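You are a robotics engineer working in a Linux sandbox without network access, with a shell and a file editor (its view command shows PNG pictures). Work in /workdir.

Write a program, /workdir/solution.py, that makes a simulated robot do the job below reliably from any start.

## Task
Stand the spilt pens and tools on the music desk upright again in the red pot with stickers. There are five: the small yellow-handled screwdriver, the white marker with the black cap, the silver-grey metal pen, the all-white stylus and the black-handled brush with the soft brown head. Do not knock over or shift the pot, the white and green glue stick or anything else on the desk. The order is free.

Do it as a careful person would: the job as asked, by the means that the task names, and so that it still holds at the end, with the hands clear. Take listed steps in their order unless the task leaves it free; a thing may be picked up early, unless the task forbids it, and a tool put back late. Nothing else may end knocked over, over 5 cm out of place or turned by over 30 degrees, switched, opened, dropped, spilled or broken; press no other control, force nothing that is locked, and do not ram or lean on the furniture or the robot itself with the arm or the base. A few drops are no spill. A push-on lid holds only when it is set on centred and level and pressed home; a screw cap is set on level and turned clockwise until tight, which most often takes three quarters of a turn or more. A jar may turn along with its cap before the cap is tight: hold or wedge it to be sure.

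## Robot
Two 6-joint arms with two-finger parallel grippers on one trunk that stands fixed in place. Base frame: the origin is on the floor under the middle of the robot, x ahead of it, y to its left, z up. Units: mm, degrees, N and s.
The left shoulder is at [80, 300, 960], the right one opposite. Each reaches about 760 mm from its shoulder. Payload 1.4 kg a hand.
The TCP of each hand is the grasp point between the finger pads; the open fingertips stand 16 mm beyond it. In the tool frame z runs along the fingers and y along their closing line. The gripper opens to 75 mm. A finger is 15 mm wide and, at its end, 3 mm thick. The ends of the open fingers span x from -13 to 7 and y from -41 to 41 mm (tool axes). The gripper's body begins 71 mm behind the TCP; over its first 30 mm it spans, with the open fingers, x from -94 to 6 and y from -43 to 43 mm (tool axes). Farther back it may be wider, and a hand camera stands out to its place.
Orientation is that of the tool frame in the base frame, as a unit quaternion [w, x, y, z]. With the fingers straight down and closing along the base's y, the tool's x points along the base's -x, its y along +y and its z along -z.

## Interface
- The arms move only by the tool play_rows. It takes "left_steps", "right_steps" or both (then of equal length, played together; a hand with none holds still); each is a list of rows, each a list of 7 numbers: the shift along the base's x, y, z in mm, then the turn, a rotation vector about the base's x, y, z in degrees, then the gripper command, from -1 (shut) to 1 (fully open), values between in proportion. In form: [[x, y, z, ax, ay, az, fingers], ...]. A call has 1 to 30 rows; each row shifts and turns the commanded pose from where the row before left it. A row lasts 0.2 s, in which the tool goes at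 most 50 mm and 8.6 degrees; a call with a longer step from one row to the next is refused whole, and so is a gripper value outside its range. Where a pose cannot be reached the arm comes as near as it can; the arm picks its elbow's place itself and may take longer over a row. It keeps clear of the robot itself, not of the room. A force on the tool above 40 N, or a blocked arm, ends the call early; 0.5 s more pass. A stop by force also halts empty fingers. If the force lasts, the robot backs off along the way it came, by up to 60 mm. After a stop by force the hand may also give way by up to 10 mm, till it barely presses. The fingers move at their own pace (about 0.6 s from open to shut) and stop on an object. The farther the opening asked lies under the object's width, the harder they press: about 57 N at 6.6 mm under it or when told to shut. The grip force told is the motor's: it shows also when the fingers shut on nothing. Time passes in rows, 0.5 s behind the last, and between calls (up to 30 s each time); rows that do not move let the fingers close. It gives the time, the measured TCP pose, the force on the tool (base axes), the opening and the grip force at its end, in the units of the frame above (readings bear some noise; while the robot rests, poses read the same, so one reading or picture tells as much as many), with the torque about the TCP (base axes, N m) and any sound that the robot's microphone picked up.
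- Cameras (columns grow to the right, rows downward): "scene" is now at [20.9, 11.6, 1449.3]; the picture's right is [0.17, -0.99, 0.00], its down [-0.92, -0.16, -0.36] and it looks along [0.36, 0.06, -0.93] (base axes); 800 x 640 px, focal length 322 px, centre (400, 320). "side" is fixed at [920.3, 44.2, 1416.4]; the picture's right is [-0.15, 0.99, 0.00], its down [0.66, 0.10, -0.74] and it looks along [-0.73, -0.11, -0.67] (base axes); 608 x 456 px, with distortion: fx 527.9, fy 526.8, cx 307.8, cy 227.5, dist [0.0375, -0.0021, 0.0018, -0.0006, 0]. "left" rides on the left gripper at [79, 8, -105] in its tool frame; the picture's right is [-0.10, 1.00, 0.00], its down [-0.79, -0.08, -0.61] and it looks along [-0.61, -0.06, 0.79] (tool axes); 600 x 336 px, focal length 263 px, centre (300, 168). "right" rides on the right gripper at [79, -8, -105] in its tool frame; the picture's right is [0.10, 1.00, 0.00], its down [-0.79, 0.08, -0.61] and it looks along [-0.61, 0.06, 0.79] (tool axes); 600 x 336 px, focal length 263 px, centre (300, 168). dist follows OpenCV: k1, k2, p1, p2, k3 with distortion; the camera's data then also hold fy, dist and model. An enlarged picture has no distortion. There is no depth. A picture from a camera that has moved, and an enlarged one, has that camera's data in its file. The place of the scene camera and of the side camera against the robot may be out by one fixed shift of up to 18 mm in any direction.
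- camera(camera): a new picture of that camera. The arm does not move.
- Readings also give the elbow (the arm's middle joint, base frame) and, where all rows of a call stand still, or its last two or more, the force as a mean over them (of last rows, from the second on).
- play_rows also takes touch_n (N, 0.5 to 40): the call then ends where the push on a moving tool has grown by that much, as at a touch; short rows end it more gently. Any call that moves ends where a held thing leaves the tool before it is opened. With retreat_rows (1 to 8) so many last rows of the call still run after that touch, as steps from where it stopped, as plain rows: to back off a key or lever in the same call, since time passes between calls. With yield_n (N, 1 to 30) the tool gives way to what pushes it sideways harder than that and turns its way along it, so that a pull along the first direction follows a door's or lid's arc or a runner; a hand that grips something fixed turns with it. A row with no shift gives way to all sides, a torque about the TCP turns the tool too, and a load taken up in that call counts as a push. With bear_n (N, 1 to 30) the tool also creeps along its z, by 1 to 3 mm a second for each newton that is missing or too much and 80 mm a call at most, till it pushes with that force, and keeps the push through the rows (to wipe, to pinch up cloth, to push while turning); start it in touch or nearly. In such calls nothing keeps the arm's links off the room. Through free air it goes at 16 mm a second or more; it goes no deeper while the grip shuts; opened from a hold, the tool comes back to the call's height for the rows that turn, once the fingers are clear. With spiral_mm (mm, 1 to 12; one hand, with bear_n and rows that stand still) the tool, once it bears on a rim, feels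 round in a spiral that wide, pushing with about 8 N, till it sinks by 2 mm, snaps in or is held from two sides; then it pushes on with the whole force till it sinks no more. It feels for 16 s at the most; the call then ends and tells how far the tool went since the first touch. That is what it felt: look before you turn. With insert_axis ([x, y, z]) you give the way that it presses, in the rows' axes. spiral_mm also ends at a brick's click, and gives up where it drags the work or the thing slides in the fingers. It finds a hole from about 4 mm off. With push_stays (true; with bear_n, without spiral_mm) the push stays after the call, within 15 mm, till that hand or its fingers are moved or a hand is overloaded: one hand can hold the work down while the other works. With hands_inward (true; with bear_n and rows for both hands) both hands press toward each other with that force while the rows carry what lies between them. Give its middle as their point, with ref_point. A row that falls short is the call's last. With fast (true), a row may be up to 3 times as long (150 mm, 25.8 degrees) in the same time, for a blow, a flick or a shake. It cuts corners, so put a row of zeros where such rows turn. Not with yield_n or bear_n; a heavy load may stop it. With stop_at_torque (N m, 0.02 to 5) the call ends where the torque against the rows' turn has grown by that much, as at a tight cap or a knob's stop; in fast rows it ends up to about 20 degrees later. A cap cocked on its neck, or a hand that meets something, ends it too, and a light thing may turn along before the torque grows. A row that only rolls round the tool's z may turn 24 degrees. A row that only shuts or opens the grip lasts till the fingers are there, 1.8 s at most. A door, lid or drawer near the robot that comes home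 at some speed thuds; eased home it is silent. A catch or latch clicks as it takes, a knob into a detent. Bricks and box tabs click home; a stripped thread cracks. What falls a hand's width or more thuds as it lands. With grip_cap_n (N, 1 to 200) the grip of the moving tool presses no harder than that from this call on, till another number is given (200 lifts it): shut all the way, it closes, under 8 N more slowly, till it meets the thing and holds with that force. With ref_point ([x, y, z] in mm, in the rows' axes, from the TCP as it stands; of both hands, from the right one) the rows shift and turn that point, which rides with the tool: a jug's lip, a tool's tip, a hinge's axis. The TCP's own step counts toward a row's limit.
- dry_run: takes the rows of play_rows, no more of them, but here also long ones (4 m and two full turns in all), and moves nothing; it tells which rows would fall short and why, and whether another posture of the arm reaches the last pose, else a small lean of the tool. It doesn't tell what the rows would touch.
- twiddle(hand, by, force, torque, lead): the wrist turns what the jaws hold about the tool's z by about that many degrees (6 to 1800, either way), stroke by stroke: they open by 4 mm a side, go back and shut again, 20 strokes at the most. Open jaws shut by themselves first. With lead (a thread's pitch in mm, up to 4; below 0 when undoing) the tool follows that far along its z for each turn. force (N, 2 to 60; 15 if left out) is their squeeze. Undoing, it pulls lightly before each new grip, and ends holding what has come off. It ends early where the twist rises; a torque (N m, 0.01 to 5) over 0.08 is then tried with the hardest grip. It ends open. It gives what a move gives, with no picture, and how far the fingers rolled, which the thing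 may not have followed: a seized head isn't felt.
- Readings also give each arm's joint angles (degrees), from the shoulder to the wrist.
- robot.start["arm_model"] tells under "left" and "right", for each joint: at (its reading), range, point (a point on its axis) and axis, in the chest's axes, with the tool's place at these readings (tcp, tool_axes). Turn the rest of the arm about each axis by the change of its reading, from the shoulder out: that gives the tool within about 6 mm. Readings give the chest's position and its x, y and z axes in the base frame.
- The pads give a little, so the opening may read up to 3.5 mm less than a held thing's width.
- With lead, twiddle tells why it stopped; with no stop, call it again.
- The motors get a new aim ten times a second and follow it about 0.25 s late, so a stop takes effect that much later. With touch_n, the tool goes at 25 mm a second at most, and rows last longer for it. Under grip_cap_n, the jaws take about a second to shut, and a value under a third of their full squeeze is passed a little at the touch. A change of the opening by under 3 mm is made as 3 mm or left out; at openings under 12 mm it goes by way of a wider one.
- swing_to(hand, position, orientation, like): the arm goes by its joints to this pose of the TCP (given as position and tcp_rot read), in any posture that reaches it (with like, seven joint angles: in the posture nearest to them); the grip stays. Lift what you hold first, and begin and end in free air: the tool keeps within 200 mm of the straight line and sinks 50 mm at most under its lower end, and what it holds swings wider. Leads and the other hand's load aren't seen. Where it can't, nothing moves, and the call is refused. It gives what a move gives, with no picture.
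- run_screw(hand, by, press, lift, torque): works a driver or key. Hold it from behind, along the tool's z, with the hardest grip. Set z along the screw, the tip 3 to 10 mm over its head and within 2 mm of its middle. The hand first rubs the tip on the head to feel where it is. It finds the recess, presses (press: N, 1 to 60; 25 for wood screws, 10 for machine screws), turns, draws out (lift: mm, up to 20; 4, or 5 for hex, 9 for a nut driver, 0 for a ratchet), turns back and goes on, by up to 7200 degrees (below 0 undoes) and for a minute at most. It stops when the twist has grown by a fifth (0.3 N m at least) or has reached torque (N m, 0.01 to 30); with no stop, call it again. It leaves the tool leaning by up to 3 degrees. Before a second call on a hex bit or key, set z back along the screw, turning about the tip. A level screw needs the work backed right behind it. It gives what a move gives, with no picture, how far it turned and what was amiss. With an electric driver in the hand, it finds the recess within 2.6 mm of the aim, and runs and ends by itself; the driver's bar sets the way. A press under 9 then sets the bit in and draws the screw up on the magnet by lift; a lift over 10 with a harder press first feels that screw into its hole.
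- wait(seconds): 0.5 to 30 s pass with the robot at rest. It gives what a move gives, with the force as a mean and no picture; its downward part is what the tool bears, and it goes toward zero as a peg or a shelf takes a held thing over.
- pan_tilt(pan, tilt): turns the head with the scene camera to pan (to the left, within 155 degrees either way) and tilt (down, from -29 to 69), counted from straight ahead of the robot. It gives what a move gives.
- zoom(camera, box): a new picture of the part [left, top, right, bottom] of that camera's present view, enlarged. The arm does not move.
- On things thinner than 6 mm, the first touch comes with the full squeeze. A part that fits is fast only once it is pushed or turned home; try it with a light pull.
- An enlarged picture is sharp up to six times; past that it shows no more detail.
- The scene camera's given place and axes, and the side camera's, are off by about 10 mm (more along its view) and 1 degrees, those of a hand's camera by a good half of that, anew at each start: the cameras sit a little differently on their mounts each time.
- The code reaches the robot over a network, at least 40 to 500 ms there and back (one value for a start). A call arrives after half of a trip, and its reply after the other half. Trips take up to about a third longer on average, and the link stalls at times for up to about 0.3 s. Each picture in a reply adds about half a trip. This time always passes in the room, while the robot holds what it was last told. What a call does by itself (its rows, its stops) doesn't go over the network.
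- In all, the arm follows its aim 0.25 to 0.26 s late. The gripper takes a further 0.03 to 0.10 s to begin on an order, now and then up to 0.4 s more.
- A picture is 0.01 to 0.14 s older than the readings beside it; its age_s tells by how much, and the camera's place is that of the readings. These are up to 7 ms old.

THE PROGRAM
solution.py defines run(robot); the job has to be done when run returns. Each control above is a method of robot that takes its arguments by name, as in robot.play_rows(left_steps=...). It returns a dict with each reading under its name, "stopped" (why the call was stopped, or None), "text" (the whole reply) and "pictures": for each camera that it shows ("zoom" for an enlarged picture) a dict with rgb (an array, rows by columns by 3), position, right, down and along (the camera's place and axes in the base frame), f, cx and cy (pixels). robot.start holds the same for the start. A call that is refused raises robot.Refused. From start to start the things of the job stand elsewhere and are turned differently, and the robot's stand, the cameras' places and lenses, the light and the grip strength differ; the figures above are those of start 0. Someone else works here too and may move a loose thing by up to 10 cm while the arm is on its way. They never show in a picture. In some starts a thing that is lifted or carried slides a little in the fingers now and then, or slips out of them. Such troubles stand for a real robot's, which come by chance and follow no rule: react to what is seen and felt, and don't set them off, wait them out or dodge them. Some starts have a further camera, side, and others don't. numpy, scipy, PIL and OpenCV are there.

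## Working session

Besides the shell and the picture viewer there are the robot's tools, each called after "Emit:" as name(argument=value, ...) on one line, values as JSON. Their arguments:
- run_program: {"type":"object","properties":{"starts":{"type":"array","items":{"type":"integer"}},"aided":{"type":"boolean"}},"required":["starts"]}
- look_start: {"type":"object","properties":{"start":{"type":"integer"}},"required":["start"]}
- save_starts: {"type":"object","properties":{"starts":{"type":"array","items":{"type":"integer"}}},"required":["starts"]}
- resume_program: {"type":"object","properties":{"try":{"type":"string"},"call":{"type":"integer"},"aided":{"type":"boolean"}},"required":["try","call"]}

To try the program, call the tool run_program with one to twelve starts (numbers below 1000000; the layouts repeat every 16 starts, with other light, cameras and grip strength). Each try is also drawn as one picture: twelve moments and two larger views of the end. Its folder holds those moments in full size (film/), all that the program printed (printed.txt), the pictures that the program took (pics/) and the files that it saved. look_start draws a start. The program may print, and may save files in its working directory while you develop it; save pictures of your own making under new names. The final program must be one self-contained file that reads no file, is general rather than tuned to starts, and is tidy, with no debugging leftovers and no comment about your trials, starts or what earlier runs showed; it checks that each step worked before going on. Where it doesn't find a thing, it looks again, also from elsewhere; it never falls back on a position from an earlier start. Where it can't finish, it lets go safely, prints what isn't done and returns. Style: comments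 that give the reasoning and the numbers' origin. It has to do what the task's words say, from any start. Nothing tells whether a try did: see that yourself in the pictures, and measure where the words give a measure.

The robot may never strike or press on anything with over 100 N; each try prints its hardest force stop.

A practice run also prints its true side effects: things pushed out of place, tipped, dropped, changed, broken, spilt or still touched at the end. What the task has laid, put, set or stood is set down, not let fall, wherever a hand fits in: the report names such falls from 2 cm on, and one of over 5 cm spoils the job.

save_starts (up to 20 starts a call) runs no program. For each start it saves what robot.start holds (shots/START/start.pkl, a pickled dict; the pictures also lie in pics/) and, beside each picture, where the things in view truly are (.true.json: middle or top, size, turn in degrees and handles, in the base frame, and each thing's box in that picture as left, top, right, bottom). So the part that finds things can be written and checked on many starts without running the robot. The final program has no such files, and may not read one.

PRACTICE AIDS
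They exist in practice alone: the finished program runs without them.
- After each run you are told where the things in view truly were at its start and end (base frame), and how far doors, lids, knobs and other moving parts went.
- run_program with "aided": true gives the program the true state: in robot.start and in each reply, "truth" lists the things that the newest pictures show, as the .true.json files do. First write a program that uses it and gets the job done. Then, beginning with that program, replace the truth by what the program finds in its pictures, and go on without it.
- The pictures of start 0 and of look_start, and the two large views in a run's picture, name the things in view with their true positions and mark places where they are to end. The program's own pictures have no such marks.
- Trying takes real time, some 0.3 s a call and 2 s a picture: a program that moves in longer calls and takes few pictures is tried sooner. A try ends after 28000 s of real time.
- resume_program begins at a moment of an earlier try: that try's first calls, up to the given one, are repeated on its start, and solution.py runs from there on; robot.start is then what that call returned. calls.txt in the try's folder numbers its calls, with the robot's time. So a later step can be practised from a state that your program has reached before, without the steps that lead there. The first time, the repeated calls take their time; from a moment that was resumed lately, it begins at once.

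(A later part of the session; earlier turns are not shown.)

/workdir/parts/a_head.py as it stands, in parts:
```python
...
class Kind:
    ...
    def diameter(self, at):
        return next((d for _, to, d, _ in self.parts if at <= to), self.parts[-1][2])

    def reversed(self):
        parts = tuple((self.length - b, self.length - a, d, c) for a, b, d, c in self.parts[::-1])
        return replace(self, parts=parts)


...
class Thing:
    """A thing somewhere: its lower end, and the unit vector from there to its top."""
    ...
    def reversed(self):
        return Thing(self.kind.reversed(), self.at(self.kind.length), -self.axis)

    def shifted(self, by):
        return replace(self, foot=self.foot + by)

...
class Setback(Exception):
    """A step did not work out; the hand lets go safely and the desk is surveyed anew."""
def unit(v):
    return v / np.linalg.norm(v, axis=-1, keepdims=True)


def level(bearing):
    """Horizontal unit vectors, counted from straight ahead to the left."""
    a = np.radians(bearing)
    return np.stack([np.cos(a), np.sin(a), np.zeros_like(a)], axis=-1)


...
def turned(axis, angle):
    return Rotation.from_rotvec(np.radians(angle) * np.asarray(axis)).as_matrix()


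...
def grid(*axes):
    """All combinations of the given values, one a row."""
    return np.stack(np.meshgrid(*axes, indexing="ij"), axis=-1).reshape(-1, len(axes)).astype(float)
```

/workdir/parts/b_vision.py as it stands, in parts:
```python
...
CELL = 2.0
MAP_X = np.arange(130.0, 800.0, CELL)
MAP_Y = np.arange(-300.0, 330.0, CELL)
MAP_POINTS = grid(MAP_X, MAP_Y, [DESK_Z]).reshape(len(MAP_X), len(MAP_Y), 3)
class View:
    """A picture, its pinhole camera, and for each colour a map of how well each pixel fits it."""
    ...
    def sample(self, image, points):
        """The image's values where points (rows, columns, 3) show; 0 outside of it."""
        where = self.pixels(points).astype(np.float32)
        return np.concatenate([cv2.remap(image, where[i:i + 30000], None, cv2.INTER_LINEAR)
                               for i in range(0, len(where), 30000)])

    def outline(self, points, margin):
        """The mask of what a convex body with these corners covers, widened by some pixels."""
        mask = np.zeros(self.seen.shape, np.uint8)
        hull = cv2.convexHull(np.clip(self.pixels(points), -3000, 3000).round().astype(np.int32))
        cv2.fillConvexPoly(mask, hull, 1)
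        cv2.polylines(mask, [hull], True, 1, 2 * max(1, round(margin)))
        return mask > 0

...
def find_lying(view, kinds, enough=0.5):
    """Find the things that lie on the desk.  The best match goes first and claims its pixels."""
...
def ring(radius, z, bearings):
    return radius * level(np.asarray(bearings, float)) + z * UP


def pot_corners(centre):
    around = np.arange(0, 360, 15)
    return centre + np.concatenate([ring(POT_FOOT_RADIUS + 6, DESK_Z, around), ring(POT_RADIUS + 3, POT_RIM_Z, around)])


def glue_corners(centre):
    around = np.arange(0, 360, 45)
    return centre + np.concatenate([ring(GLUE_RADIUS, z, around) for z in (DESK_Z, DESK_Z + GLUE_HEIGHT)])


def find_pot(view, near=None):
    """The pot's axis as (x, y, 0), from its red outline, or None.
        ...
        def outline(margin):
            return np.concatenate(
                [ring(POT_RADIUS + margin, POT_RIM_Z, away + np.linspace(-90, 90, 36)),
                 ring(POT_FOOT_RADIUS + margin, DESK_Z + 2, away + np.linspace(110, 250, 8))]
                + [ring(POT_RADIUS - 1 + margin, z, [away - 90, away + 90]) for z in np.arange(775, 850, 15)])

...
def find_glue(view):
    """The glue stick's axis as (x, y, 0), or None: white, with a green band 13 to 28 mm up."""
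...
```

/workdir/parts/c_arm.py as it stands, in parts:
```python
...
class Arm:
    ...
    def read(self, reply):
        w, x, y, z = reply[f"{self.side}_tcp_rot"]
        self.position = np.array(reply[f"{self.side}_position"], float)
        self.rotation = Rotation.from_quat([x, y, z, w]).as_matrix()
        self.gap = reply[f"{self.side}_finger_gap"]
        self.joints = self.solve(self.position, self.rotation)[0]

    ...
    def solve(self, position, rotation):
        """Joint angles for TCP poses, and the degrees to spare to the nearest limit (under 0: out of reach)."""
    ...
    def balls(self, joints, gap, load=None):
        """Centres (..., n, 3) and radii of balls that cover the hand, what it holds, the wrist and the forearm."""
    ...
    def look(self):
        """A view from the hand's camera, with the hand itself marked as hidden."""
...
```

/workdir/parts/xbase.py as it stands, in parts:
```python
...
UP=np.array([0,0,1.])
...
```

```bash
cd /workdir; cat parts/c_arm.py; cat parts/xbase.py; cat t8.py
```

```text
# --------------------------------------------------------------------------
# The arms
# --------------------------------------------------------------------------

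# Link sizes, from robot.start["arm_model"].  Joints here: the arm's bearing,
# shoulder, elbow and wrist pitch, the wrist's swing to the left, and the roll.
SHOULDER_OUT, SHOULDER_Z = 20.0, 960.0
UPPER_ARM, FOREARM, WRIST_LINK = 264.0, 252.2, 74.0
FOREARM_ZERO = -103.76                      # the forearm's pitch with shoulder and elbow at 0
WRIST_IN_TOOL = np.array([-45.0, 0.0, -166.0])
JOINT_LOW = np.array([-140.0, -88.0, 2.0, -88.0, -88.0, -118.0])
JOINT_HIGH = np.array([140.0, 118.0, 175.0, 88.0, 88.0, 118.0])
# Friction leaves each joint this far behind its command (from the readings after slow moves).
JOINT_LAG = np.array([0.18, 0.65, 0.52, 0.33, 0.33, 0.24])

FULL_GAP = 75.0
PAD_POINT = np.array([-1.0, 0.0, 10.0])     # tool: where the axis of a pen lies when the tips are on the desk
TIP_CORNER = np.array([5.0, 0.0, 16.0])     # tool: the corner of the shut fingers that their camera sees foremost


def hand_balls(gap):
    """Centres (tool frame) and radii of balls that cover the hand; the first two are the fingertips.

    A finger is a wedge: straight on the camera's side, sloping at 45 degrees
    on the other, and 3 mm thick at its end but 25 mm at its root.
    """
    finger = [(0, 13, 2.5), (2, 4, 3.5), (-10, 4, 3.5), (1, -8, 5), (-15, -8, 5), (0, -24, 7.5), (-27, -22, 7),
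              (-3, -44, 11), (-25, -44, 11), (-44, -40, 9), (-62, -54, 10), (-84, -60, 10)]
    balls = [(x, side * (gap / 2 + r), z, r) for x, z, r in finger for side in (-1, 1)]
    balls += [(x, y, -82, 16) for x, y in product((-80, -56, -32, -8), (-29, 0, 29))]      # body
    balls += [(-45, 0, -120, 33), (-45, 0, -155, 33), (-82, 0, -108, 20)]                  # motor
    balls += [(x, 0, -119, 12) for x in (10, 32, 54)] + [(89, 0, -119, 24)]                # camera on its rod
    balls = np.array(balls, float)
    return balls[:, :3], balls[:, 3]


class Arm:
    """One arm: its geometry, and moves that allow for the joints' friction."""

    def __init__(self, robot, side):
        self.robot, self.side = robot, side
        point = robot.start["arm_model"][side]["point"][0]
        self.base = np.array([point[0], point[1], SHOULDER_Z])
        self.read(robot.start)
        self.home = self.joints.copy()
        self.command = self.joints.copy()       # as far as it is known
        self.opening = FULL_GAP                 # as commanded
        self.load = None                        # the Thing it holds, in the tool frame
        self.camera_shift = None                # tool: its camera's true place less the given one
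        self.map_shift = np.zeros(3)            # add to places on the head's map to get this arm's

    def read(self, reply):
        w, x, y, z = reply[f"{self.side}_tcp_rot"]
        self.position = np.array(reply[f"{self.side}_position"], float)
        self.rotation = Rotation.from_quat([x, y, z, w]).as_matrix()
        self.gap = reply[f"{self.side}_finger_gap"]
        self.joints = self.solve(self.position, self.rotation)[0]

    def chain(self, joints):
        """TCP, tool axes, elbow, wrist joint and wrist motor for joint angles (..., 6)."""
        bearing, shoulder, elbow, pitch, swing, roll = (np.radians(joints[..., [n]]) for n in range(6))
        out = level(joints[..., 0])
        left = np.cross(UP, out)
        fore, link = shoulder + elbow + np.radians(FOREARM_ZERO), shoulder + elbow + pitch - np.pi / 2
        elbow_at = self.base + SHOULDER_OUT * out + UPPER_ARM * (np.sin(shoulder) * out + np.cos(shoulder) * UP)
        wrist_at = elbow_at + FOREARM * (np.cos(fore) * out - np.sin(fore) * UP)
        link_axis = np.cos(link) * out - np.sin(link) * UP
        z = np.cos(swing) * link_axis + np.sin(swing) * left
        unrolled_y = np.cos(swing) * left - np.sin(swing) * link_axis
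        unrolled_x = np.cross(unrolled_y, z)
        x = np.cos(roll) * unrolled_x + np.sin(roll) * unrolled_y
        rotation = np.stack([x, np.cross(z, x), z], axis=-1)
        centre = wrist_at + WRIST_LINK * link_axis
        return centre - rotation @ WRIST_IN_TOOL, rotation, elbow_at, wrist_at, centre - 45.0 * unrolled_x

    def solve(self, position, rotation):
        """Joint angles for TCP poses, and the degrees to spare to the nearest limit (under 0: out of reach)."""
        centre = position + rotation @ WRIST_IN_TOOL - self.base
        bearing = bearing_of(centre)
        out = level(bearing)
        left = np.cross(UP, out)
        x, z = rotation[..., 0], rotation[..., 2]
        link = np.arctan2(-z[..., 2], (z * out).sum(-1))
        link = np.where(link < -np.pi / 2, link + 2 * np.pi, link)
        swing = np.arcsin(np.clip((z * left).sum(-1), -1, 1))
        link_axis = np.cos(link)[..., None] * out - np.sin(link)[..., None] * UP
        unrolled_y = np.cos(swing)[..., None] * left - np.sin(swing)[..., None] * link_axis
        roll = np.arctan2((x * unrolled_y).sum(-1), (x * np.cross(unrolled_y, z)).sum(-1))
        wrist = centre - WRIST_LINK * link_axis - SHOULDER_OUT * out
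        ahead, height = (wrist * out).sum(-1), wrist[..., 2]
        span = np.hypot(ahead, height)
        at_shoulder = np.arccos(np.clip((UPPER_ARM**2 + span**2 - FOREARM**2) / (2 * UPPER_ARM * span), -1, 1))
        at_elbow = np.arccos(np.clip((UPPER_ARM**2 + FOREARM**2 - span**2) / (2 * UPPER_ARM * FOREARM), -1, 1))
        shoulder = np.degrees(np.arctan2(ahead, height) - at_shoulder)
        elbow = 90.0 - FOREARM_ZERO - np.degrees(at_elbow)
        joints = np.stack([bearing, shoulder, elbow, np.degrees(link) + 90.0 - shoulder - elbow,
                           np.degrees(swing), np.degrees(roll)], axis=-1)
        spare = np.minimum(joints - JOINT_LOW, JOINT_HIGH - joints).min(axis=-1)
        # Near full stretch the elbow swings far for a small step; 2.5 mm of reach count as one degree.
        return joints, np.minimum(spare, (UPPER_ARM + FOREARM - span) / 2.5)

    def balls(self, joints, gap, load=None):
        """Centres (..., n, 3) and radii of balls that cover the hand, what it holds, the wrist and the forearm."""
        position, rotation, elbow, wrist, motor = self.chain(joints)
        centres, radii = hand_balls(gap)
        if load is not None:
            centres, radii = (np.concatenate(pair) for pair in zip((centres, radii), load.balls()))
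        centres = position[..., None, :] + centres @ np.swapaxes(rotation, -1, -2)
        links = [motor, (motor + wrist) / 2] + [wrist + share * (elbow - wrist) for share in (0, 0.25, 0.5, 0.75, 1)]
        return (np.concatenate([centres, np.stack(links, axis=-2)], axis=-2),
                np.concatenate([radii, [42, 42, 45, 38, 38, 38, 50]]))

    def play(self, rows, **options):
        reply = self.robot.play_rows(**{f"{self.side}_steps": rows}, **options)
        self.read(reply)
        if reply["stopped"]:
            self.command = self.joints.copy()
            raise Setback(f"the {self.side} arm stopped: {reply['stopped']}")

    def follow(self, waypoints, pace=25.0, pressing=False):
        """Go through joint-space waypoints at up to pace mm a row.

        Each joint is commanded past its waypoint by its lag, in the way that it
        is moving.  Afterwards the readings correct what is believed of the
        command, unless the hand may be pressing on something.
        """
        rows, before, fingers = [], self.joints, 2.0 * self.opening / FULL_GAP - 1.0
        for joints in waypoints:
            lag = JOINT_LAG * np.clip((joints - before) / 0.12, -1.0, 1.0)
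            goal = np.clip(joints + lag, JOINT_LOW, JOINT_HIGH)
            positions, rotations = self.chain(np.linspace(self.command, goal, 21))[:2]
            shifts = np.linalg.norm(np.diff(positions, axis=0), axis=1)
            turns = np.degrees(Rotation.from_matrix(rotations[1:] @ np.swapaxes(rotations[:-1], 1, 2)).magnitude())
            count = int(np.ceil(20 * max(shifts.max() / pace, turns.max() / min(7.5, pace / 4), 0.01)))
            positions, rotations = self.chain(np.linspace(self.command, goal, count + 1))[:2]
            turns = np.degrees(Rotation.from_matrix(rotations[1:] @ np.swapaxes(rotations[:-1], 1, 2)).as_rotvec())
            rows += np.c_[np.diff(positions, axis=0), turns, np.full(count, fingers)].tolist()
            self.command, before = goal, joints
        for first in range(0, len(rows), 30):
            self.play(rows[first:first + 30])
        if not pressing:
            excess = self.command - self.joints - lag
            slack = JOINT_LAG * 1.2 - abs(lag)
            self.command -= 0.7 * (excess - np.clip(excess, -slack, slack))

    def line(self, position, rotation=None, pace=15.0, pressing=False):
        """Go straight to a pose."""
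        rotation = self.rotation if rotation is None else rotation
        turn = Rotation.from_matrix(rotation @ self.rotation.T).as_rotvec()
        count = int(max(np.linalg.norm(position - self.position) / (0.9 * pace), np.degrees(np.linalg.norm(turn)) / 5)) + 1
        shares = np.linspace(0, 1, count + 1)[1:, None]
        joints, spare = self.solve(self.position + shares * (position - self.position),
                                   Rotation.from_rotvec(shares * turn).as_matrix() @ self.rotation)
        if spare[-1] < 0 or spare.min() < -2:
            raise Setback(f"the {self.side} arm cannot reach {position.round()}")
        self.follow(joints, pace, pressing)

    def settle(self, position, rotation=None, within=1.5, pace=15.0):
        """Go straight to a pose, and again while the readings are not within some mm of it."""
        rotation = self.rotation if rotation is None else rotation
        for _ in range(3):
            self.line(position, rotation, pace)
            if np.linalg.norm(self.position - position) < within:
                break

    def set_fingers(self, gap, **options):
        self.opening = gap
        self.play([[0.0] * 6 + [2.0 * gap / FULL_GAP - 1.0]] * 2, **options)

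    def look(self):
        """A view from the hand's camera, with the hand itself marked as hidden."""
        picture = self.robot.camera(camera=self.side)["pictures"][self.side]
        view = View(picture)
        if self.camera_shift is not None:
            view.origin = view.origin + self.rotation @ self.camera_shift
        for side in (-1, 1):
            finger = [(x, side * (self.gap / 2 + y), z) for x, z, thick in
                      ((6, 17, 4), (-7, 17, 4), (7, -45, 23), (-60, -45, 23)) for y in (0, thick)]
            view.seen[view.outline(self.position + finger @ self.rotation.T, 2)] = 0
        view.seen[view.outline(self.position + grid((-94, 7), (-65, 65), (-55, -75)) @ self.rotation.T, 2)] = 0
        return view


import numpy as np, pickle, time, cv2
from scipy.spatial.transform import Rotation as Rot
UP=np.array([0,0,1.])
def pose(r,h='right'):
    q=r[h+'_tcp_rot']; return np.array(r[h+'_position']), Rot.from_quat([q[1],q[2],q[3],q[0]]).as_matrix()
def pickR(udir,a,cfg=1):
    u=np.array([np.cos(np.radians(udir)),np.sin(np.radians(udir)),0]); a=np.radians(a)
    z=np.array([0,0,-1])*np.cos(a)+u*np.sin(a); x=cfg*(u*np.cos(a)+np.array([0,0,1])*np.sin(a))
    return np.c_[x,np.cross(z,x),z]
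def placeR(az,a,cfg=1):
    h=np.array([np.cos(np.radians(az)),np.sin(np.radians(az)),0]); a=np.radians(a)
    z=h*np.cos(a)+np.array([0,0,-1])*np.sin(a); x=cfg*(np.array([0,0,-1])*np.cos(a)-h*np.sin(a))
    return np.c_[x,np.cross(z,x),z]
class X:
    def __init__(s,robot,h):
        s.rb=robot; s.h=h; s.r=robot.start; s.p,s.R=pose(s.r,h); s.g=1; s.log=[]
    def go(s,p,R=None,g=None,step=30,hold=0,tag='',**kw):
        R=s.R if R is None else R; p=np.array(p,float)
        if g is not None: s.g=g
        w=np.degrees(Rot.from_matrix(R@s.R.T).as_rotvec()); d=p-s.p
        n=int(max(1,np.ceil(np.linalg.norm(d)/step),np.ceil(np.linalg.norm(w)/7)))
        rows=[[*map(float,d/n),*map(float,w/n),s.g]]*n+[[0,0,0,0,0,0,s.g]]*hold
        s.r=s.rb.play_rows(**{s.h+'_steps':rows},**kw); s.p,s.R=p,R
        s.show(tag); return s.r
    def show(s,tag):
        m,M=pose(s.r,s.h)
        print(f"{tag:8s} t{s.r['time_s']:6.1f} cmd {np.round(s.p,1)} err {np.round(m-s.p,1)} rot {np.round(np.degrees(Rot.from_matrix(M@s.R.T).as_rotvec()),1)} F {s.r[s.h+'_wrist_force']} gap {s.r[s.h+'_finger_gap']} {s.r[s.h+'_finger_force']} q {s.r[s.h+'_joint angles']}",s.r['stopped'] or '')
    def wait(s,t,tag='wait'):
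        s.r=s.rb.wait(seconds=t); s.show(tag)
    def pic(s,cam=None,box=None,tag=''):
        cam=cam or s.h
        r=s.rb.camera(camera=cam) if box is None else s.rb.zoom(camera=cam,box=box)
        c=list(r['pictures'].values())[0]
        s.log.append(dict(tag=tag,cam=cam,c=c,r={k:v for k,v in s.r.items() if k!='pictures'},truth=r.get('truth'),hand=s.h)); return r
import pickle,json,glob,time,sys
exec(open('parts/a_head.py').read()+open('parts/b_vision.py').read())
NM={'screwdriver':'small screwdriver','marker':'fine marker','metal pen':'steel pen','stylus':'stylus','brush':'make-up brush'}
np.set_printoptions(precision=0,suppress=True,linewidth=170)
for s in [int(a) for a in sys.argv[1:]] or range(32):
    d=pickle.load(open(f'shots/{s}/start.pkl','rb')); th={}
    for f in glob.glob(f'shots/{s}/pics/*.true.json'):
        for t in json.load(open(f))['things']: th[t['name']]=t
    t0=time.time(); v=View(d['pictures']['scene']); pot=find_pot(v); gl=find_glue(v)
    if pot is not None: v.seen[v.outline(pot_corners(pot),2)]=0
    if gl is not None: v.seen[v.outline(glue_corners(gl),2)]=0
    L=find_lying(v,KINDS,0.3)
    o=f'{s} {time.time()-t0:.1f}s pot {pot[:2]-th["pen pot"]["centre"][:2] if pot is not None else None} glue {gl[:2] if gl is not None else None}'
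    for t in sorted(L,key=lambda t:t.kind.name):
        sc=bar_agreement(v,bar_pattern(t.kind),t.foot[None],t.axis[None])[0]
        o+=f' |{t.kind.name[:3]} {t.middle[:2]-th[NM[t.kind.name]]["centre"][:2]} {t.bearing:.0f} {sc:.2f}'
    print(o)
```

View /workdir/start0/pics/000_scene.png

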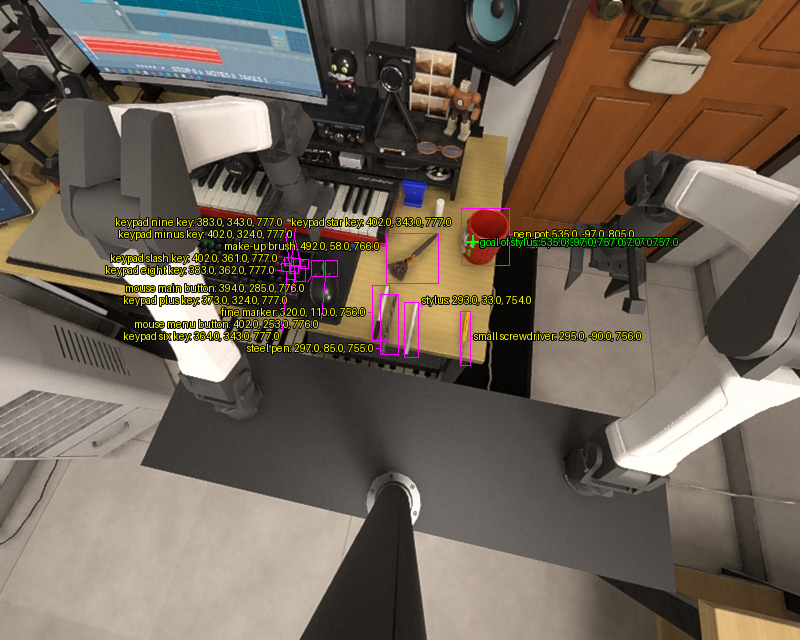

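View /workdir/start0/pics/000_side.png

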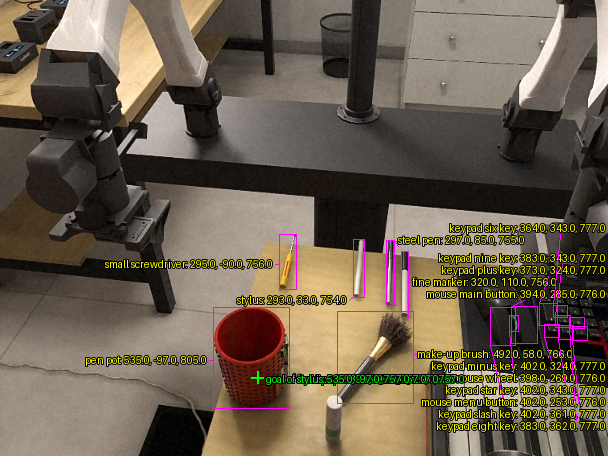

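```bash
cd /workdir; cat shots/0/pics/000_scene.true.json | python3 -c "
import json,sys
d=json.load(sys.stdin)
print([k for k in d])
for t in d['things']: print(t)
"; ls runs/006_start0; cat solution.py | tail -40
```

```text
['time_s', 'things']
{'name': 'make-up brush', 'centre': [492.0, 58.0, 766.0], 'size': [173.0, 31.0, 31.0], 'yaw': 150.0, 'tilt': 0, 'foot_top_z': [750.0, 781.0], 'box': [386, 233, 438, 283]}
{'name': 'pen pot', 'centre': [535.0, -97.0, 805.0], 'size': [90.0, 88.0, 110.0], 'yaw': -162.0, 'tilt': 0, 'foot_top_z': [750.0, 860.0], 'box': [461, 208, 509, 265]}
{'name': 'small screwdriver', 'centre': [295.0, -90.0, 756.0], 'size': [12.0, 12.0, 130.0], 'yaw': -90.0, 'tilt': 90, 'foot_top_z': [750.0, 762.0], 'box': [460, 311, 470, 365]}
{'name': 'fine marker', 'centre': [320.0, 110.0, 756.0], 'size': [12.0, 12.0, 140.0], 'yaw': -90.0, 'tilt': 90, 'foot_top_z': [749.0, 762.0], 'box': [372, 285, 389, 340]}
{'name': 'steel pen', 'centre': [297.0, 85.0, 755.0], 'size': [10.0, 10.0, 147.0], 'yaw': -90.0, 'tilt': 90, 'foot_top_z': [750.0, 761.0], 'box': [380, 294, 398, 354]}
{'name': 'stylus', 'centre': [293.0, 33.0, 754.0], 'size': [9.0, 9.0, 135.0], 'yaw': -90.0, 'tilt': 90, 'foot_top_z': [750.0, 759.0], 'box': [404, 302, 418, 357]}
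{'name': 'mouse main button', 'centre': [394.0, 285.0, 776.0], 'handles': [[397.0, 285.0, 782.0]], 'moves': 'slides', 'axis': [0.0, 0.0, -1.0], 'now': -0.0, 'shut_open': [0.0, 1.0], 'box': [311, 260, 323, 276]}
{'name': 'keypad minus key', 'centre': [402.0, 324.0, 777.0], 'handles': [[402.0, 324.0, 781.0]], 'moves': 'slides', 'axis': [0.0, 0.0, -1.0], 'now': -0.0, 'shut_open': [0.0, 4.0], 'box': [299, 259, 308, 268]}
{'name': 'keypad plus key', 'centre': [373.0, 324.0, 777.0], 'handles': [[373.0, 324.0, 781.0]], 'moves': 'slides', 'axis': [0.0, 0.0, -1.0], 'now': -0.0, 'shut_open': [0.0, 4.0], 'box': [294, 266, 305, 281]}
{'name': 'mouse wheel', 'centre': [398.0, 269.0, 776.0], 'moves': 'turns', 'axis': [0.24, -0.97, 0.0], 'pivot': [398.0, 269.0, 776.0], 'now': -0.0, 'shut_open': [0.0, 360.0]}
{'name': 'keypad star key', 'centre': [402.0, 343.0, 777.0], 'handles': [[402.0, 343.0, 781.0]], 'moves': 'slides', 'axis': [0.0, 0.0, -1.0], 'now': -0.0, 'shut_open': [0.0, 4.0], 'box': [291, 258, 300, 266]}
{'name': 'keypad nine key', 'centre': [383.0, 343.0, 777.0], 'handles': [[383.0, 343.0, 781.0]], 'moves': 'slides', 'axis': [0.0, 0.0, -1.0], 'now': -0.0, 'shut_open': [0.0, 4.0], 'box': [289, 265, 298, 273]}
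{'name': 'mouse menu button', 'centre': [402.0, 253.0, 776.0], 'handles': [[405.0, 254.0, 782.0]], 'moves': 'slides', 'axis': [0.0, 0.0, -1.0], 'now': -0.0, 'shut_open': [0.0, 1.0], 'box': [325, 260, 337, 276]}
{'name': 'keypad six key', 'centre': [364.0, 343.0, 777.0], 'handles': [[364.0, 343.0, 781.0]], 'moves': 'slides', 'axis': [0.0, 0.0, -1.0], 'now': -0.0, 'shut_open': [0.0, 4.0], 'box': [286, 271, 295, 279]}
{'name': 'keypad slash key', 'centre': [402.0, 361.0, 777.0], 'handles': [[402.0, 361.0, 781.0]], 'moves': 'slides', 'axis': [0.0, 0.0, -1.0], 'now': -0.0, 'shut_open': [0.0, 4.0], 'box': [284, 257, 293, 265]}
{'name': 'keypad eight key', 'centre': [383.0, 362.0, 777.0], 'handles': [[383.0, 362.0, 781.0]], 'moves': 'slides', 'axis': [0.0, 0.0, -1.0], 'now': -0.0, 'shut_open': [0.0, 4.0], 'box': [281, 263, 290, 271]}
calls.txt
film
film.png
log.pkl
pics
printed.txt
solution.py
        s.rb=robot; s.h=h; s.r=robot.start; s.p,s.R=pose(s.r,h); s.g=1; s.log=[]
    def go(s,p,R=None,g=None,step=30,hold=0,tag='',**kw):
        R=s.R if R is None else R; p=np.array(p,float)
        if g is not None: s.g=g
        w=np.degrees(Rot.from_matrix(R@s.R.T).as_rotvec()); d=p-s.p
        n=int(max(1,np.ceil(np.linalg.norm(d)/step),np.ceil(np.linalg.norm(w)/7)))
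        rows=[[*map(float,d/n),*map(float,w/n),s.g]]*n+[[0,0,0,0,0,0,s.g]]*hold
        s.r=s.rb.play_rows(**{s.h+'_steps':rows},**kw); s.p,s.R=p,R
        s.show(tag); return s.r
    def show(s,tag):
        m,M=pose(s.r,s.h)
        print(f"{tag:8s} t{s.r['time_s']:6.1f} cmd {np.round(s.p,1)} err {np.round(m-s.p,1)} rot {np.round(np.degrees(Rot.from_matrix(M@s.R.T).as_rotvec()),1)} F {s.r[s.h+'_wrist_force']} gap {s.r[s.h+'_finger_gap']} {s.r[s.h+'_finger_force']} q {s.r[s.h+'_joint angles']}",s.r['stopped'] or '')
    def wait(s,t,tag='wait'):
        s.r=s.rb.wait(seconds=t); s.show(tag)
    def pic(s,cam=None,box=None,tag=''):
        cam=cam or s.h
        r=s.rb.camera(camera=cam) if box is None else s.rb.zoom(camera=cam,box=box)
        c=list(r['pictures'].values())[0]
        s.log.append(dict(tag=tag,cam=cam,c=c,r={k:v for k,v in s.r.items() if k!='pictures'},truth=r.get('truth'),hand=s.h)); return r
def run(robot):
    x=X(robot,'right')
    x.go([370,-250,900],tag='a')
    x.go([330,-20,870],pickR(180,0),tag='b')
    x.wait(1);x.wait(3)
    x.pic(tag='0')
    x.go([330,-20,820],tag='down'); x.wait(1)
    x.pic(tag='1')
    for d in ([0,3,0],[0,3,0],[0,-3,0],[0,-3,0],[0,-3,0],[3,0,0],[3,0,0],[-3,0,0],[-3,0,0],[-3,0,0],[0,0,-10],[0,0,-10],[0,0,3],[0,0,3],[0,0,3],[0,0,10]):
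        x.go(x.p+d,tag=''.join(map(str,d)))
    x.go([300,0,850],pickR(180,15),tag='c'); x.pic(tag='2')
    x.go([330,20,860],pickR(220,0),tag='c'); x.pic(tag='3')
    x.go([330,20,880],pickR(140,-15),tag='c'); x.pic(tag='4')
    x.go([300,-20,900],pickR(180,0),tag='c'); x.pic(tag='5')
    x.go([370,-250,900],pickR(180,0),tag='a')
    y=X(robot,'left')
    y.go([330,80,870],pickR(180,0),tag='b'); y.pic(tag='0')
    y.go([320,60,850],pickR(180,15),tag='b'); y.pic(tag='1')
    y.go([330,60,860],pickR(140,0),tag='b'); y.pic(tag='2')
    y.go([330,60,880],pickR(220,-15),tag='b'); y.pic(tag='3')
    pickle.dump(x.log+y.log,open('log.pkl','wb'))
```

```bash
cd /workdir; python3 -c "
import pickle,numpy as np,cv2
L=pickle.load(open('runs/006_start0/log.pkl','rb'))
ims=[l['c']['rgb'] for l in L]
print([(l['hand'],l['tag']) for l in L])
im=np.vstack([np.hstack([ims[0],ims[1]]),np.hstack([ims[5],ims[6]])])
cv2.imwrite('v.png',im[...,::-1])
L=pickle.load(open('runs/004_start0/log.pkl','rb'))
print([(l['cam'],l['tag'],l['c']['rgb'].shape,l['c']['f']) for l in L])
"; cat runs/006_start0/calls.txt | head -5
```

```text
[('right', '0'), ('right', '1'), ('right', '2'), ('right', '3'), ('right', '4'), ('right', '5'), ('left', '0'), ('left', '1'), ('left', '2'), ('left', '3')]
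1 1.2 s play_rows
2 3.7 s play_rows
3 5.7 s wait
4 9.6 s wait
5 10.0 s cameraTraceback (most recent call last):
  File "<string>", line 9, in <module>
    print([(l['cam'],l['tag'],l['c']['rgb'].shape,l['c']['f']) for l in L])
            ~^^^^^^^
KeyError: 'cam'
```

View /workdir/v.png

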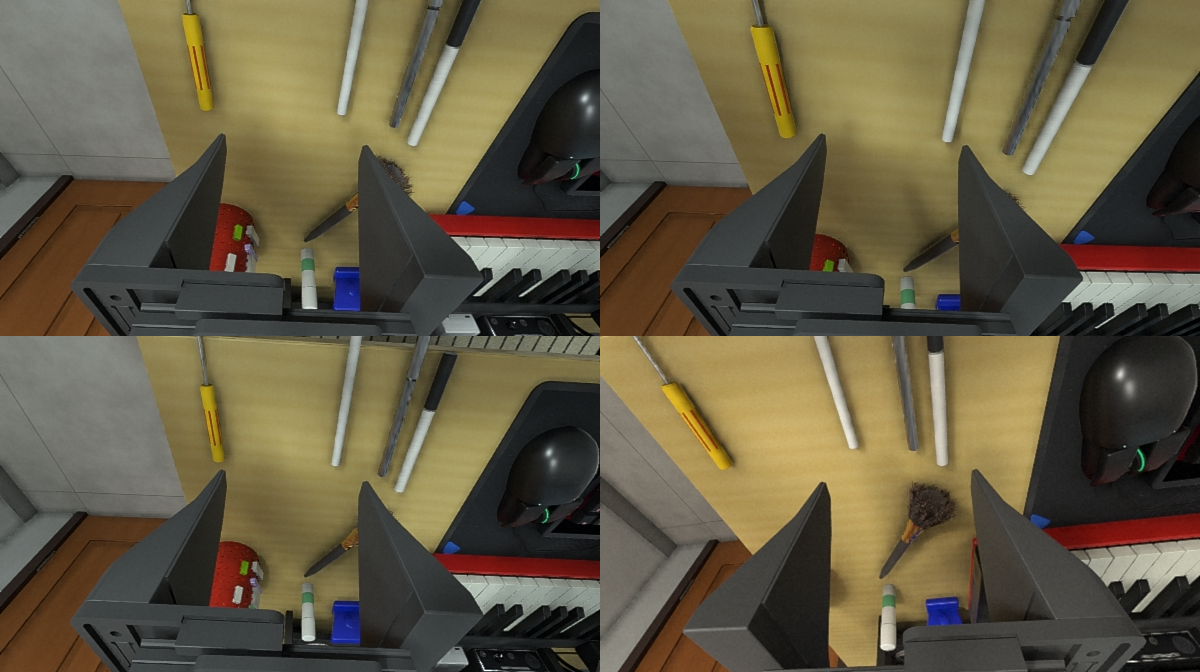

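```bash
cd /workdir; cat > parts/d_plan.py <<'EOF'
# --------------------------------------------------------------------------
# Planning
# --------------------------------------------------------------------------

PLATE_FRONT, PLATE_TOP = 135.0, 900.0       # the plate that the robot's shoulders stand on
FILLED_POT_TOP = POT_FLOOR_Z + 150.0        # how high the pens in it stand
HOVER = 70.0                                # over a grip: where the hand first looks at it
TIP_OVER_RIM = 30.0                         # of a carried thing: three times the arm's error in height

# A pose has a slack of 1 with these margins; they cover the errors that are left after a look.
JOINT_MARGIN, FIRM_MARGIN, LOOSE_MARGIN = 3.0, 15.0, 4.0


class Desk:
    """The head camera's map: the pot, the things that lie about, and the room between all that stands there."""

    def __init__(self, view, kinds, filled):
        self.view, self.filled = view, filled
        self.pot = find_pot(view)
        if self.pot is None:
            raise Setback("the pot is not in view")
        known = view.outline(pot_corners(self.pot, filled), 3)
        view.seen[known] = 0
        self.glue = find_glue(view)
        if self.glue is not None:
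            known |= view.outline(glue_corners(self.glue), 5)
        view.seen[known] = 0
        self.lying = find_lying(view, kinds)
        for thing in self.lying:
            for centre, radius in zip(*thing.balls()):
                known |= view.outline(centre + ring(radius + 6.0, 0.0, np.arange(0, 360, 45)), 1)

        def on_map(image):
            return (view.sample(image.astype(np.float32), MAP_POINTS) > 0.5).astype(np.uint8)

        def cleaned(mask):
            return cv2.morphologyEx(mask, cv2.MORPH_OPEN, np.ones((4, 4), np.uint8))

        def distance_to(mask):
            return CELL * cv2.distanceTransform(1 - mask, cv2.DIST_L2, 5)

        wood = cleaned(on_map(view.maps["wood"]))
        count, labels, stats, _ = cv2.connectedComponentsWithStats(wood, connectivity=4)
        wood = (labels == 1 + np.argmax(stats[1:, cv2.CC_STAT_AREA])).astype(np.uint8)
        self.beyond = self._beyond_edges(wood)
        # Whatever is neither wood, nor known, nor beyond the desk's edge is taken to stand on it.
        self.to_clutter = distance_to(cleaned((1 - wood) & (1 - on_map(known)) & (self.beyond < -4.0)))
        self.to_cover = distance_to(cleaned(1 - wood))

    @staticmethod
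    def _beyond_edges(wood):
        """For each cell, how far it lies beyond the desk's free edges, at its front and at its right."""
        hull = cv2.approxPolyDP(cv2.convexHull(np.argwhere(wood).astype(np.int32)), 4.0, True)[:, 0]
        corners = MAP_POINTS[hull[:, 0], hull[:, 1]]
        beyond = np.full(wood.shape, -1000.0, np.float32)
        for one, other in zip(corners, np.roll(corners, 1, axis=0)):
            outward = unit(np.cross(other - one, UP))
            outward *= np.sign(outward @ (one - corners.mean(axis=0)))
            if np.linalg.norm(other - one) > 120.0 and outward @ level(-157.0) > 0.0:
                beyond = np.maximum(beyond, (MAP_POINTS - one) @ outward)
        return beyond

    @staticmethod
    def at(layer, points):
        """A map layer's values under some points."""
        rows = np.clip((points[..., 0] - MAP_X[0]) / CELL, 0, len(MAP_X) - 1).round().astype(int)
        columns = np.clip((points[..., 1] - MAP_Y[0]) / CELL, 0, len(MAP_Y) - 1).round().astype(int)
        return layer[rows, columns]

    def to_firm(self, points, pot_open=False):
        """Distances to what must not be touched.  With pot_open the pot counts as its wall alone."""
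        def column(beside, top):
            above = points[..., 2] - top
            return np.hypot(np.maximum(beside, 0), np.maximum(above, 0)) + np.minimum(np.maximum(beside, above), 0)

        def from_axis(centre):
            return np.hypot(points[..., 0] - centre[0], points[..., 1] - centre[1])

        # The mouse and the keyboards are under 60 mm high; past them, 660 mm out, the shelves rise.
        clutter_top = DESK_Z + 60.0 + 1.5 * np.maximum(from_axis((0, 0)) - 660.0, 0)
        gaps = [column(self.at(self.to_clutter, points), clutter_top), column(points[..., 0] - PLATE_FRONT, PLATE_TOP)]
        if pot_open:
            gaps.append(column(abs(from_axis(self.pot) - POT_RADIUS + 2.0) - 2.0, POT_RIM_Z))
        else:
            gaps.append(column(from_axis(self.pot) - POT_RADIUS, POT_RIM_Z))
            if self.filled:
                gaps.append(column(from_axis(self.pot) - POT_RADIUS + 5.0, FILLED_POT_TOP - 10.0))
        if self.glue is not None:
            gaps.append(column(from_axis(self.glue) - GLUE_RADIUS - 5.0, DESK_Z + GLUE_HEIGHT))
        return np.min(gaps, axis=0)

    def to_loose(self, points, but):
        """Distances to the things that lie about, but for the kind given."""
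        gaps = np.full(points.shape[:-1], 1000.0)
        for thing in self.lying:
            if but is None or thing.kind.name != but.name:
                along = np.clip((points - thing.foot) @ thing.axis, 0, thing.kind.length)
                radius = np.interp(along, *np.transpose([((a + b) / 2, d / 2) for a, b, d, _ in thing.kind.parts]))
                gaps = np.minimum(gaps, np.linalg.norm(points - thing.at(along), axis=-1) - radius)
        return gaps

    def slack(self, arm, position, rotation, gap, kind, pot_open=False):
        """How well the arm, which is to hold this kind, can be at some poses: 1 or more with all margins kept."""
        joints, spare = arm.solve(position, rotation)
        slack = np.array(spare / JOINT_MARGIN, float)
        within = slack > 0
        centres, radii = arm.balls(joints[within], gap)
        points = centres - arm.map_shift
        over_desk = np.where(radii > 7.0, points[..., 2] - DESK_Z, np.inf)      # the fingers' ends may touch it
        firm = np.minimum(self.to_firm(points, pot_open), over_desk) - radii
        loose = self.to_loose(points, kind) - radii
        room = np.minimum(firm / FIRM_MARGIN, loose / LOOSE_MARGIN).min(axis=-1)
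        slack[within] = np.minimum(slack[within], room)
        return slack


@dataclass(frozen=True)
class Grip:
    """A way to hold a lying thing, with the hand's camera toward its lower end."""
    arm: Arm
    flipped: bool       # whether the thing's top counts as its lower end
    at: float           # from the lower end
    tilt: float         # of the fingers from straight down, toward the lower end
    roll: float         # about the thing's axis
    gap: float          # of the fingers as they come down

    def facing(self, thing):
        return thing.reversed() if self.flipped else thing

    def pose(self, thing, height=0.0):
        """The TCP's pose for a thing (or many) that already faces the right way."""
        x = -thing.axis
        upright = np.stack([x, np.cross(-UP, x), np.broadcast_to(-UP, x.shape)], axis=-1)
        rotation = upright @ turned((1, 0, 0), self.roll) @ turned((0, 1, 0), self.tilt)
        point = thing.at(self.at) * (1, 1, 0) + (DESK_Z + 6.0 + height) * UP
        return point - rotation @ PAD_POINT, rotation

    def load(self, thing):
        """The thing in the tool frame, once it is held."""
        position, rotation = self.pose(thing)
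        return Thing(thing.kind, (thing.foot - position) @ rotation, thing.axis @ rotation)

    def merit(self, desk, thing):
        """The least slack on the way down (2 is plenty), less a little for a narrow gap or an odd angle."""
        thing = self.facing(thing).shifted(self.arm.map_shift)
        slack = np.min([desk.slack(self.arm, *self.pose(thing, height), self.gap, thing.kind)
                        for height in (0.0, HOVER / 2, HOVER)], axis=0)
        return soft_limit(slack) - abs(self.tilt - 10.0) / 100 - abs(self.roll) / 60 - 0.15 * (self.gap < 30)


@dataclass(frozen=True)
class Standing:
    """A way to hold a thing in the pot."""
    azimuth: float      # where the fingers point
    lean: float         # of the thing's top, away from the hand, so that it comes to rest on the far side
    drop: float         # of its lower end to the pot's floor, where the fingers would else meet the rim

    def pose(self, load, foot):
        def frame(axis, ahead):
            sideways = unit(np.cross(axis, ahead))
            return np.stack([axis, sideways, np.cross(axis, sideways)], axis=-1)

        ahead = level(self.azimuth)
        axis = unit(UP + np.tan(np.radians(self.lean)) * ahead)
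        rotation = frame(axis, ahead) @ frame(load.axis, np.array([0.0, 0.0, 1.0])).T
        return foot - rotation @ load.foot, rotation

    def foot(self, pot, count):
        """Where the lower end of the next thing goes, with count things in the pot: first far, then nearer."""
        ahead, aside = ((12, 0), (8, 13), (8, -13), (-2, 6), (-6, -4))[min(count, 4)]
        ahead -= 50.0 * np.tan(np.radians(self.lean))
        return pot + ahead * level(self.azimuth) + aside * level(self.azimuth + 90.0) + (POT_FLOOR_Z + self.drop) * UP


def soft_limit(slack):
    """Slack counts in full up to 1, and by a third from there to 2.5."""
    return np.minimum(slack, 1.0) + np.clip(slack - 1.0, 0.0, 1.5) / 3


def best_standing(desk, arm, load, count):
    """The best way for an arm to stand its load in the pot, and its merit."""
    options = [Standing(*values) for values in product(range(-90, 101, 10), (8.0, 14.0, 20.0), (0.0, 8.0))]
    feet = np.array([option.foot(desk.pot + arm.map_shift, count) for option in options])
    positions, rotations = (np.array(v) for v in zip(*(o.pose(load, foot) for o, foot in zip(options, feet))))
    raised = positions + (POT_RIM_Z + TIP_OVER_RIM - feet[:, 2:]) * UP
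    slack = np.min([desk.slack(arm, where, rotations, 20.0, load.kind, pot_open=True)
                    for where in (positions, (positions + raised) / 2, raised)], axis=0)
    # The head must see the thing's lower half past the arm.
    centres, radii = arm.balls(arm.solve(raised, rotations)[0], 10.0)
    eye = desk.view.origin + arm.map_shift
    sight = unit(raised + rotations @ load.at(45.0) - eye)[:, None]
    in_sight = (np.linalg.norm(np.cross(centres - eye, sight), axis=-1) - radii).min(axis=1) / 10.0
    merits = soft_limit(np.minimum(slack, in_sight)) - [(o.lean - 8.0) / 40 + o.drop / 50 + abs(o.azimuth) / 600
                                                        for o in options]
    return options[np.argmax(merits)], merits.max()


def pot_grips(desk, arms, thing, count):
    """The grips at a thing's upper end from which it can be stood in the pot, each with that step's merit."""
    grips = []
    for arm, tilt in product(arms, (-10.0, 0.0, 10.0, 20.0)):
        grip = Grip(arm, False, thing.kind.grip, tilt, 0.0, 32.0)
        merit = best_standing(desk, arm, grip.load(thing), count)[1]
        if merit > 0:
            grips += [(replace(grip, flipped=flipped, roll=roll, gap=gap), merit) for flipped, roll, gap in
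                      product((False, True)[:1 + thing.kind.either_way], (0.0, -8.0, 8.0), (32.0, 23.0))]
    return grips


def joint_merit(*merits):
    """The worst step counts most."""
    return 0.75 * np.min(merits, axis=0) + 0.25 * np.mean(merits, axis=0)


def plan_direct(desk, arms, thing, count):
    """The best grip to take a thing straight to the pot, and its merit."""
    rated = [(grip, joint_merit(grip.merit(desk, thing), merit)) for grip, merit in pot_grips(desk, arms, thing, count)]
    return max(rated, key=lambda pair: pair[1], default=(None, -np.inf))


def free_places(desk, thing):
    """Many places (as one Thing) where a thing could lie on bare wood, and the room round each."""
    options = grid(np.arange(240, 620, 20), np.arange(-200, 240, 20), np.arange(0, 360, 15))
    axes = level(options[:, 2])
    feet = np.c_[options[:, :2], np.full(len(options), thing.foot[2])] - axes * thing.kind.length / 2
    room = np.min([np.minimum(desk.at(desk.to_cover, feet + s * axes), desk.to_firm(feet + s * axes))
                   - thing.kind.diameter(s) / 2 for s in np.linspace(0, thing.kind.length, 9)], axis=0)
    best = np.argsort(-room)[:1500]
    best = best[room[best] > 8.0]
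    return Thing(thing.kind, feet[best], axes[best]), room[best]


def plan_move(desk, arms, thing, count):
    """The best grip, and place, to lay a thing down where it can be taken to the pot; and their merit."""
    places, room = free_places(desk, thing)
    onward = [(grip, merit) for grip, merit in pot_grips(desk, arms, thing, count) if grip.roll == 0 and grip.gap > 30]
    if len(room) == 0 or not onward:
        return None, None, -np.inf
    then = np.max([np.minimum(grip.merit(desk, places), merit) for grip, merit in onward], axis=0)
    then = np.minimum(then, soft_limit(room / 22.0))
    best = np.argsort(-then)[:300]
    places, then = Thing(thing.kind, places.foot[best], places.axis[best]), then[best]
    length = thing.kind.length
    holds = [s for s in np.arange(22.0, length - 15.0, 12.0) if 8.5 < thing.kind.diameter(s) < 20.0]
    grips = [Grip(arm, flipped, length - at if flipped else at, tilt, roll, gap) for arm, flipped, at, tilt, roll, gap in
             product(arms, (False, True), holds, (-25.0, -10.0, 0.0, 10.0, 20.0), (0.0, -8.0, 8.0), (32.0, 23.0))]
    # A grip near the middle keeps the thing level.
    first = np.array([grip.merit(desk, thing) - abs(grip.at - length / 2) / 600 for grip in grips])
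    plans = []
    for arm, flipped in product(arms, (False, True)):
        for n in [n for n in np.argsort(-first) if grips[n].arm is arm and grips[n].flipped == flipped][:4]:
            merits = joint_merit(np.full(len(then), first[n]), grips[n].merit(desk, places), then)
            merits -= np.linalg.norm(places.middle - thing.middle, axis=1) / 3000
            best = np.argmax(merits)
            plans.append((grips[n], Thing(thing.kind, places.foot[best], places.axis[best]), merits[best]))
    return max(plans, key=lambda plan: plan[2])


def plan_path(desk, arm, goal):
    """Joint waypoints from where the arm is to a goal, by way of two points in between.

    The two are found by drawing many at random, ever closer round the best so
    far.  A path costs by its length and by how near it comes to anything; a
    load should also stay low and over the desk, in case it slips.
    """
    shares = np.linspace(0, 1, 8, endpoint=False)[:, None]
    kind = None if arm.load is None else arm.load.kind

    def paths(vias):
        stops = [np.broadcast_to(arm.joints, vias[:, 0].shape), vias[:, 0], vias[:, 1],
                 np.broadcast_to(goal, vias[:, 0].shape)]
        legs = [a[:, None] + shares * (b - a)[:, None] for a, b in zip(stops, stops[1:])]
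        return np.concatenate(legs + [stops[-1][:, None]], axis=1)

    def judge(joints):
        centres, radii = arm.balls(joints, max(arm.gap, arm.opening), arm.load)
        points = centres - arm.map_shift
        room = (np.min([desk.to_firm(points), desk.to_loose(points, kind), points[..., 2] - DESK_Z], axis=0)
                - radii).min(axis=-1)
        steps = np.linalg.norm(np.diff(centres, axis=1), axis=-1).max(axis=-1)
        near = np.maximum(45.0 - room, 0.0) ** 2 / 40
        if arm.load is not None:
            middle = points[..., -17, :]
            near += np.maximum(desk.at(desk.beyond, middle) + 50.0, 0) / 10 + (middle[..., 2] - DESK_Z) / 100
        return (steps * (1.0 + (near[:, 1:] + near[:, :-1]) / 2)).sum(axis=1) + (steps ** 2).sum(axis=1) / 60, room

    random = np.random.default_rng(0)
    best = np.linspace(arm.joints, goal, 4)[1:3]
    for spread in (14.0, 10.0, 6.0, 4.0, 2.0):
        vias = best + spread * random.normal(size=(90, 2, 6)) * (0.7, 0.7, 1.0, 1.2, 1.0, 1.0)
        vias = np.clip(np.concatenate([vias, best[None]]), JOINT_LOW + JOINT_MARGIN, JOINT_HIGH - JOINT_MARGIN)
        costs, room = judge(paths(vias))
        best, room = vias[np.argmin(costs)], room[np.argmin(costs)]
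    if room.min() < min(10.0, room[0] - 3.0, room[-1] - 3.0):
        raise Setback(f"the {arm.side} arm has no free way")
    return paths(best[None])[0, 2::2]


EOF
python3 - <<'EOF'
import re
s=open('/workdir/parts/b_vision.py').read()
s=s.replace('''def pot_corners(centre):
    around = np.arange(0, 360, 15)
    return centre + np.concatenate([ring(POT_FOOT_RADIUS + 6, DESK_Z, around), ring(POT_RADIUS + 3, POT_RIM_Z, around)])
''','''def pot_corners(centre, filled):
    """Corners of a body round the pot and its stickers, and round the things that lean in it."""
    rings = [(POT_FOOT_RADIUS + 6, DESK_Z), (POT_RADIUS + 3, POT_RIM_Z)] + [(POT_RADIUS + 20, POT_RIM_Z + 55)] * filled
    return centre + np.concatenate([ring(radius, z, np.arange(0, 360, 15)) for radius, z in rings])
''')
open('/workdir/parts/b_vision.py','w').write(s)
EOF
cat > t10.py <<'EOF'
import pickle,json,glob,time,sys
exec(''.join(open(f'parts/{p}.py').read() for p in ('a_head','b_vision','c_arm','d_plan')))
np.set_printoptions(precision=0,suppress=True,linewidth=170)
class RB: pass
for s in [int(a) for a in sys.argv[1:]] or range(16):
    rb=RB(); rb.start=pickle.load(open(f'shots/{s}/start.pkl','rb'))
    arms=[Arm(rb,'right'),Arm(rb,'left')]
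    import functools
    fl=find_lying; find_lying=functools.partial(fl,enough=0.35)
    desk=Desk(View(rb.start['pictures']['scene']),KINDS,False); find_lying=fl
    o=f'{s} pot {desk.pot[:2]}'
    t0=time.time()
    for t in desk.lying:
        g,m=plan_direct(desk,arms,t,2)
        o+=f'\n   {t.kind.name[:6]:6s} {m:.2f} '
        if g:
            st,ms=best_standing(desk,g.arm,g.load(g.facing(t)),2)
            o+=f'{g.arm.side[0]} b{g.facing(t).bearing:.0f} a{g.tilt:.0f} r{g.roll:.0f} g{g.gap:.0f} {g.merit(desk,t):.2f}| az{st.azimuth} l{st.lean:.0f} d{st.drop:.0f} {ms:.2f}'
        if m<0.8:
            g,p,m=plan_move(desk,arms,t,2)
            if g: o+=f' => {m:.2f} {g.arm.side[0]} b{g.facing(t).bearing:.0f} at{g.at:.0f} a{g.tilt:.0f} r{g.roll:.0f} g{g.gap:.0f} to {p.middle[:2]} b{g.facing(p).bearing:.0f}'
    print(o,f'{time.time()-t0:.1f}s')
    im=np.dstack([np.clip(desk.to_clutter*4,0,255),np.clip(desk.to_cover*6,0,255),(desk.beyond>0)*255]).astype(np.uint8)[::-1,::-1]
    cv2.imwrite(f'/tmp/map{s}.png',im)
EOF
python3 t10.py 0 1 4
```

```text
0 pot [ 505. -108.]
   marker 0.49 r b178 a0 r0 g23 0.42| az30 l8 d8 0.98 => 0.47 r b178 at118 a0 r0 g23 to [320.   0.] b-0
   stylus 0.97 r b-2 a10 r0 g32 1.38| az30 l8 d8 0.91
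   brush  0.36 r b147 a20 r0 g32 1.22| az0 l8 d8 0.24 => 0.40 l b-33 at52 a0 r0 g32 to [440.  40.] b-15
   screwd 0.89 r b-2 a0 r0 g32 1.29| az30 l8 d8 0.83
   metal  0.17 r b179 a-10 r0 g23 0.08| az60 l8 d8 0.83 => 0.22 r b179 at94 a0 r0 g23 to [320. -20.] b15 6.3s
1 pot [ 552. -134.]
   stylus 0.65 l b-45 a-10 r0 g32 0.99| az-60 l14 d8 0.60 => 0.99 l b-45 at17 a10 r0 g32 to [440.  40.] b-30
   marker -1.21 l b-45 a-10 r-8 g32 -1.49| az-60 l8 d8 0.76 => 0.49 l b-45 at22 a0 r0 g23 to [460.  20.] b-45
   brush  -1.93 r b130 a10 r8 g32 -2.24| az20 l8 d8 0.25 => 0.33 l b-50 at52 a-25 r0 g32 to [540. -20.] b-30
   metal  0.02 l b-44 a-10 r0 g23 -0.10| az-60 l8 d8 0.83 => 0.54 l b-44 at17 a-10 r-8 g23 to [460.  20.] b-45
   screwd 0.89 r b-44 a0 r0 g32 1.29| az20 l8 d8 0.83 7.0s
4 pot [ 461. -130.]
   marker 0.76 l b-1 a10 r0 g23 0.74| az-60 l8 d8 0.93 => 0.53 l b-1 at70 a0 r0 g23 to [360. 120.] b0
   stylus 0.98 r b-2 a10 r0 g32 1.38| az20 l8 d8 0.92
   brush  0.26 l b-90 a0 r-8 g32 0.82| az-60 l8 d8 0.16 => 0.37 l b-90 at82 a-10 r0 g32 to [420.  60.] b-75
   metal  0.38 r b179 a0 r0 g23 0.28| az30 l8 d8 1.04 => 0.65 r b179 at130 a-10 r0 g23 to [360. -20.] b15
   screwd 0.83 l b178 a20 r0 g32 1.15| az-50 l8 d8 0.79 6.2s
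```

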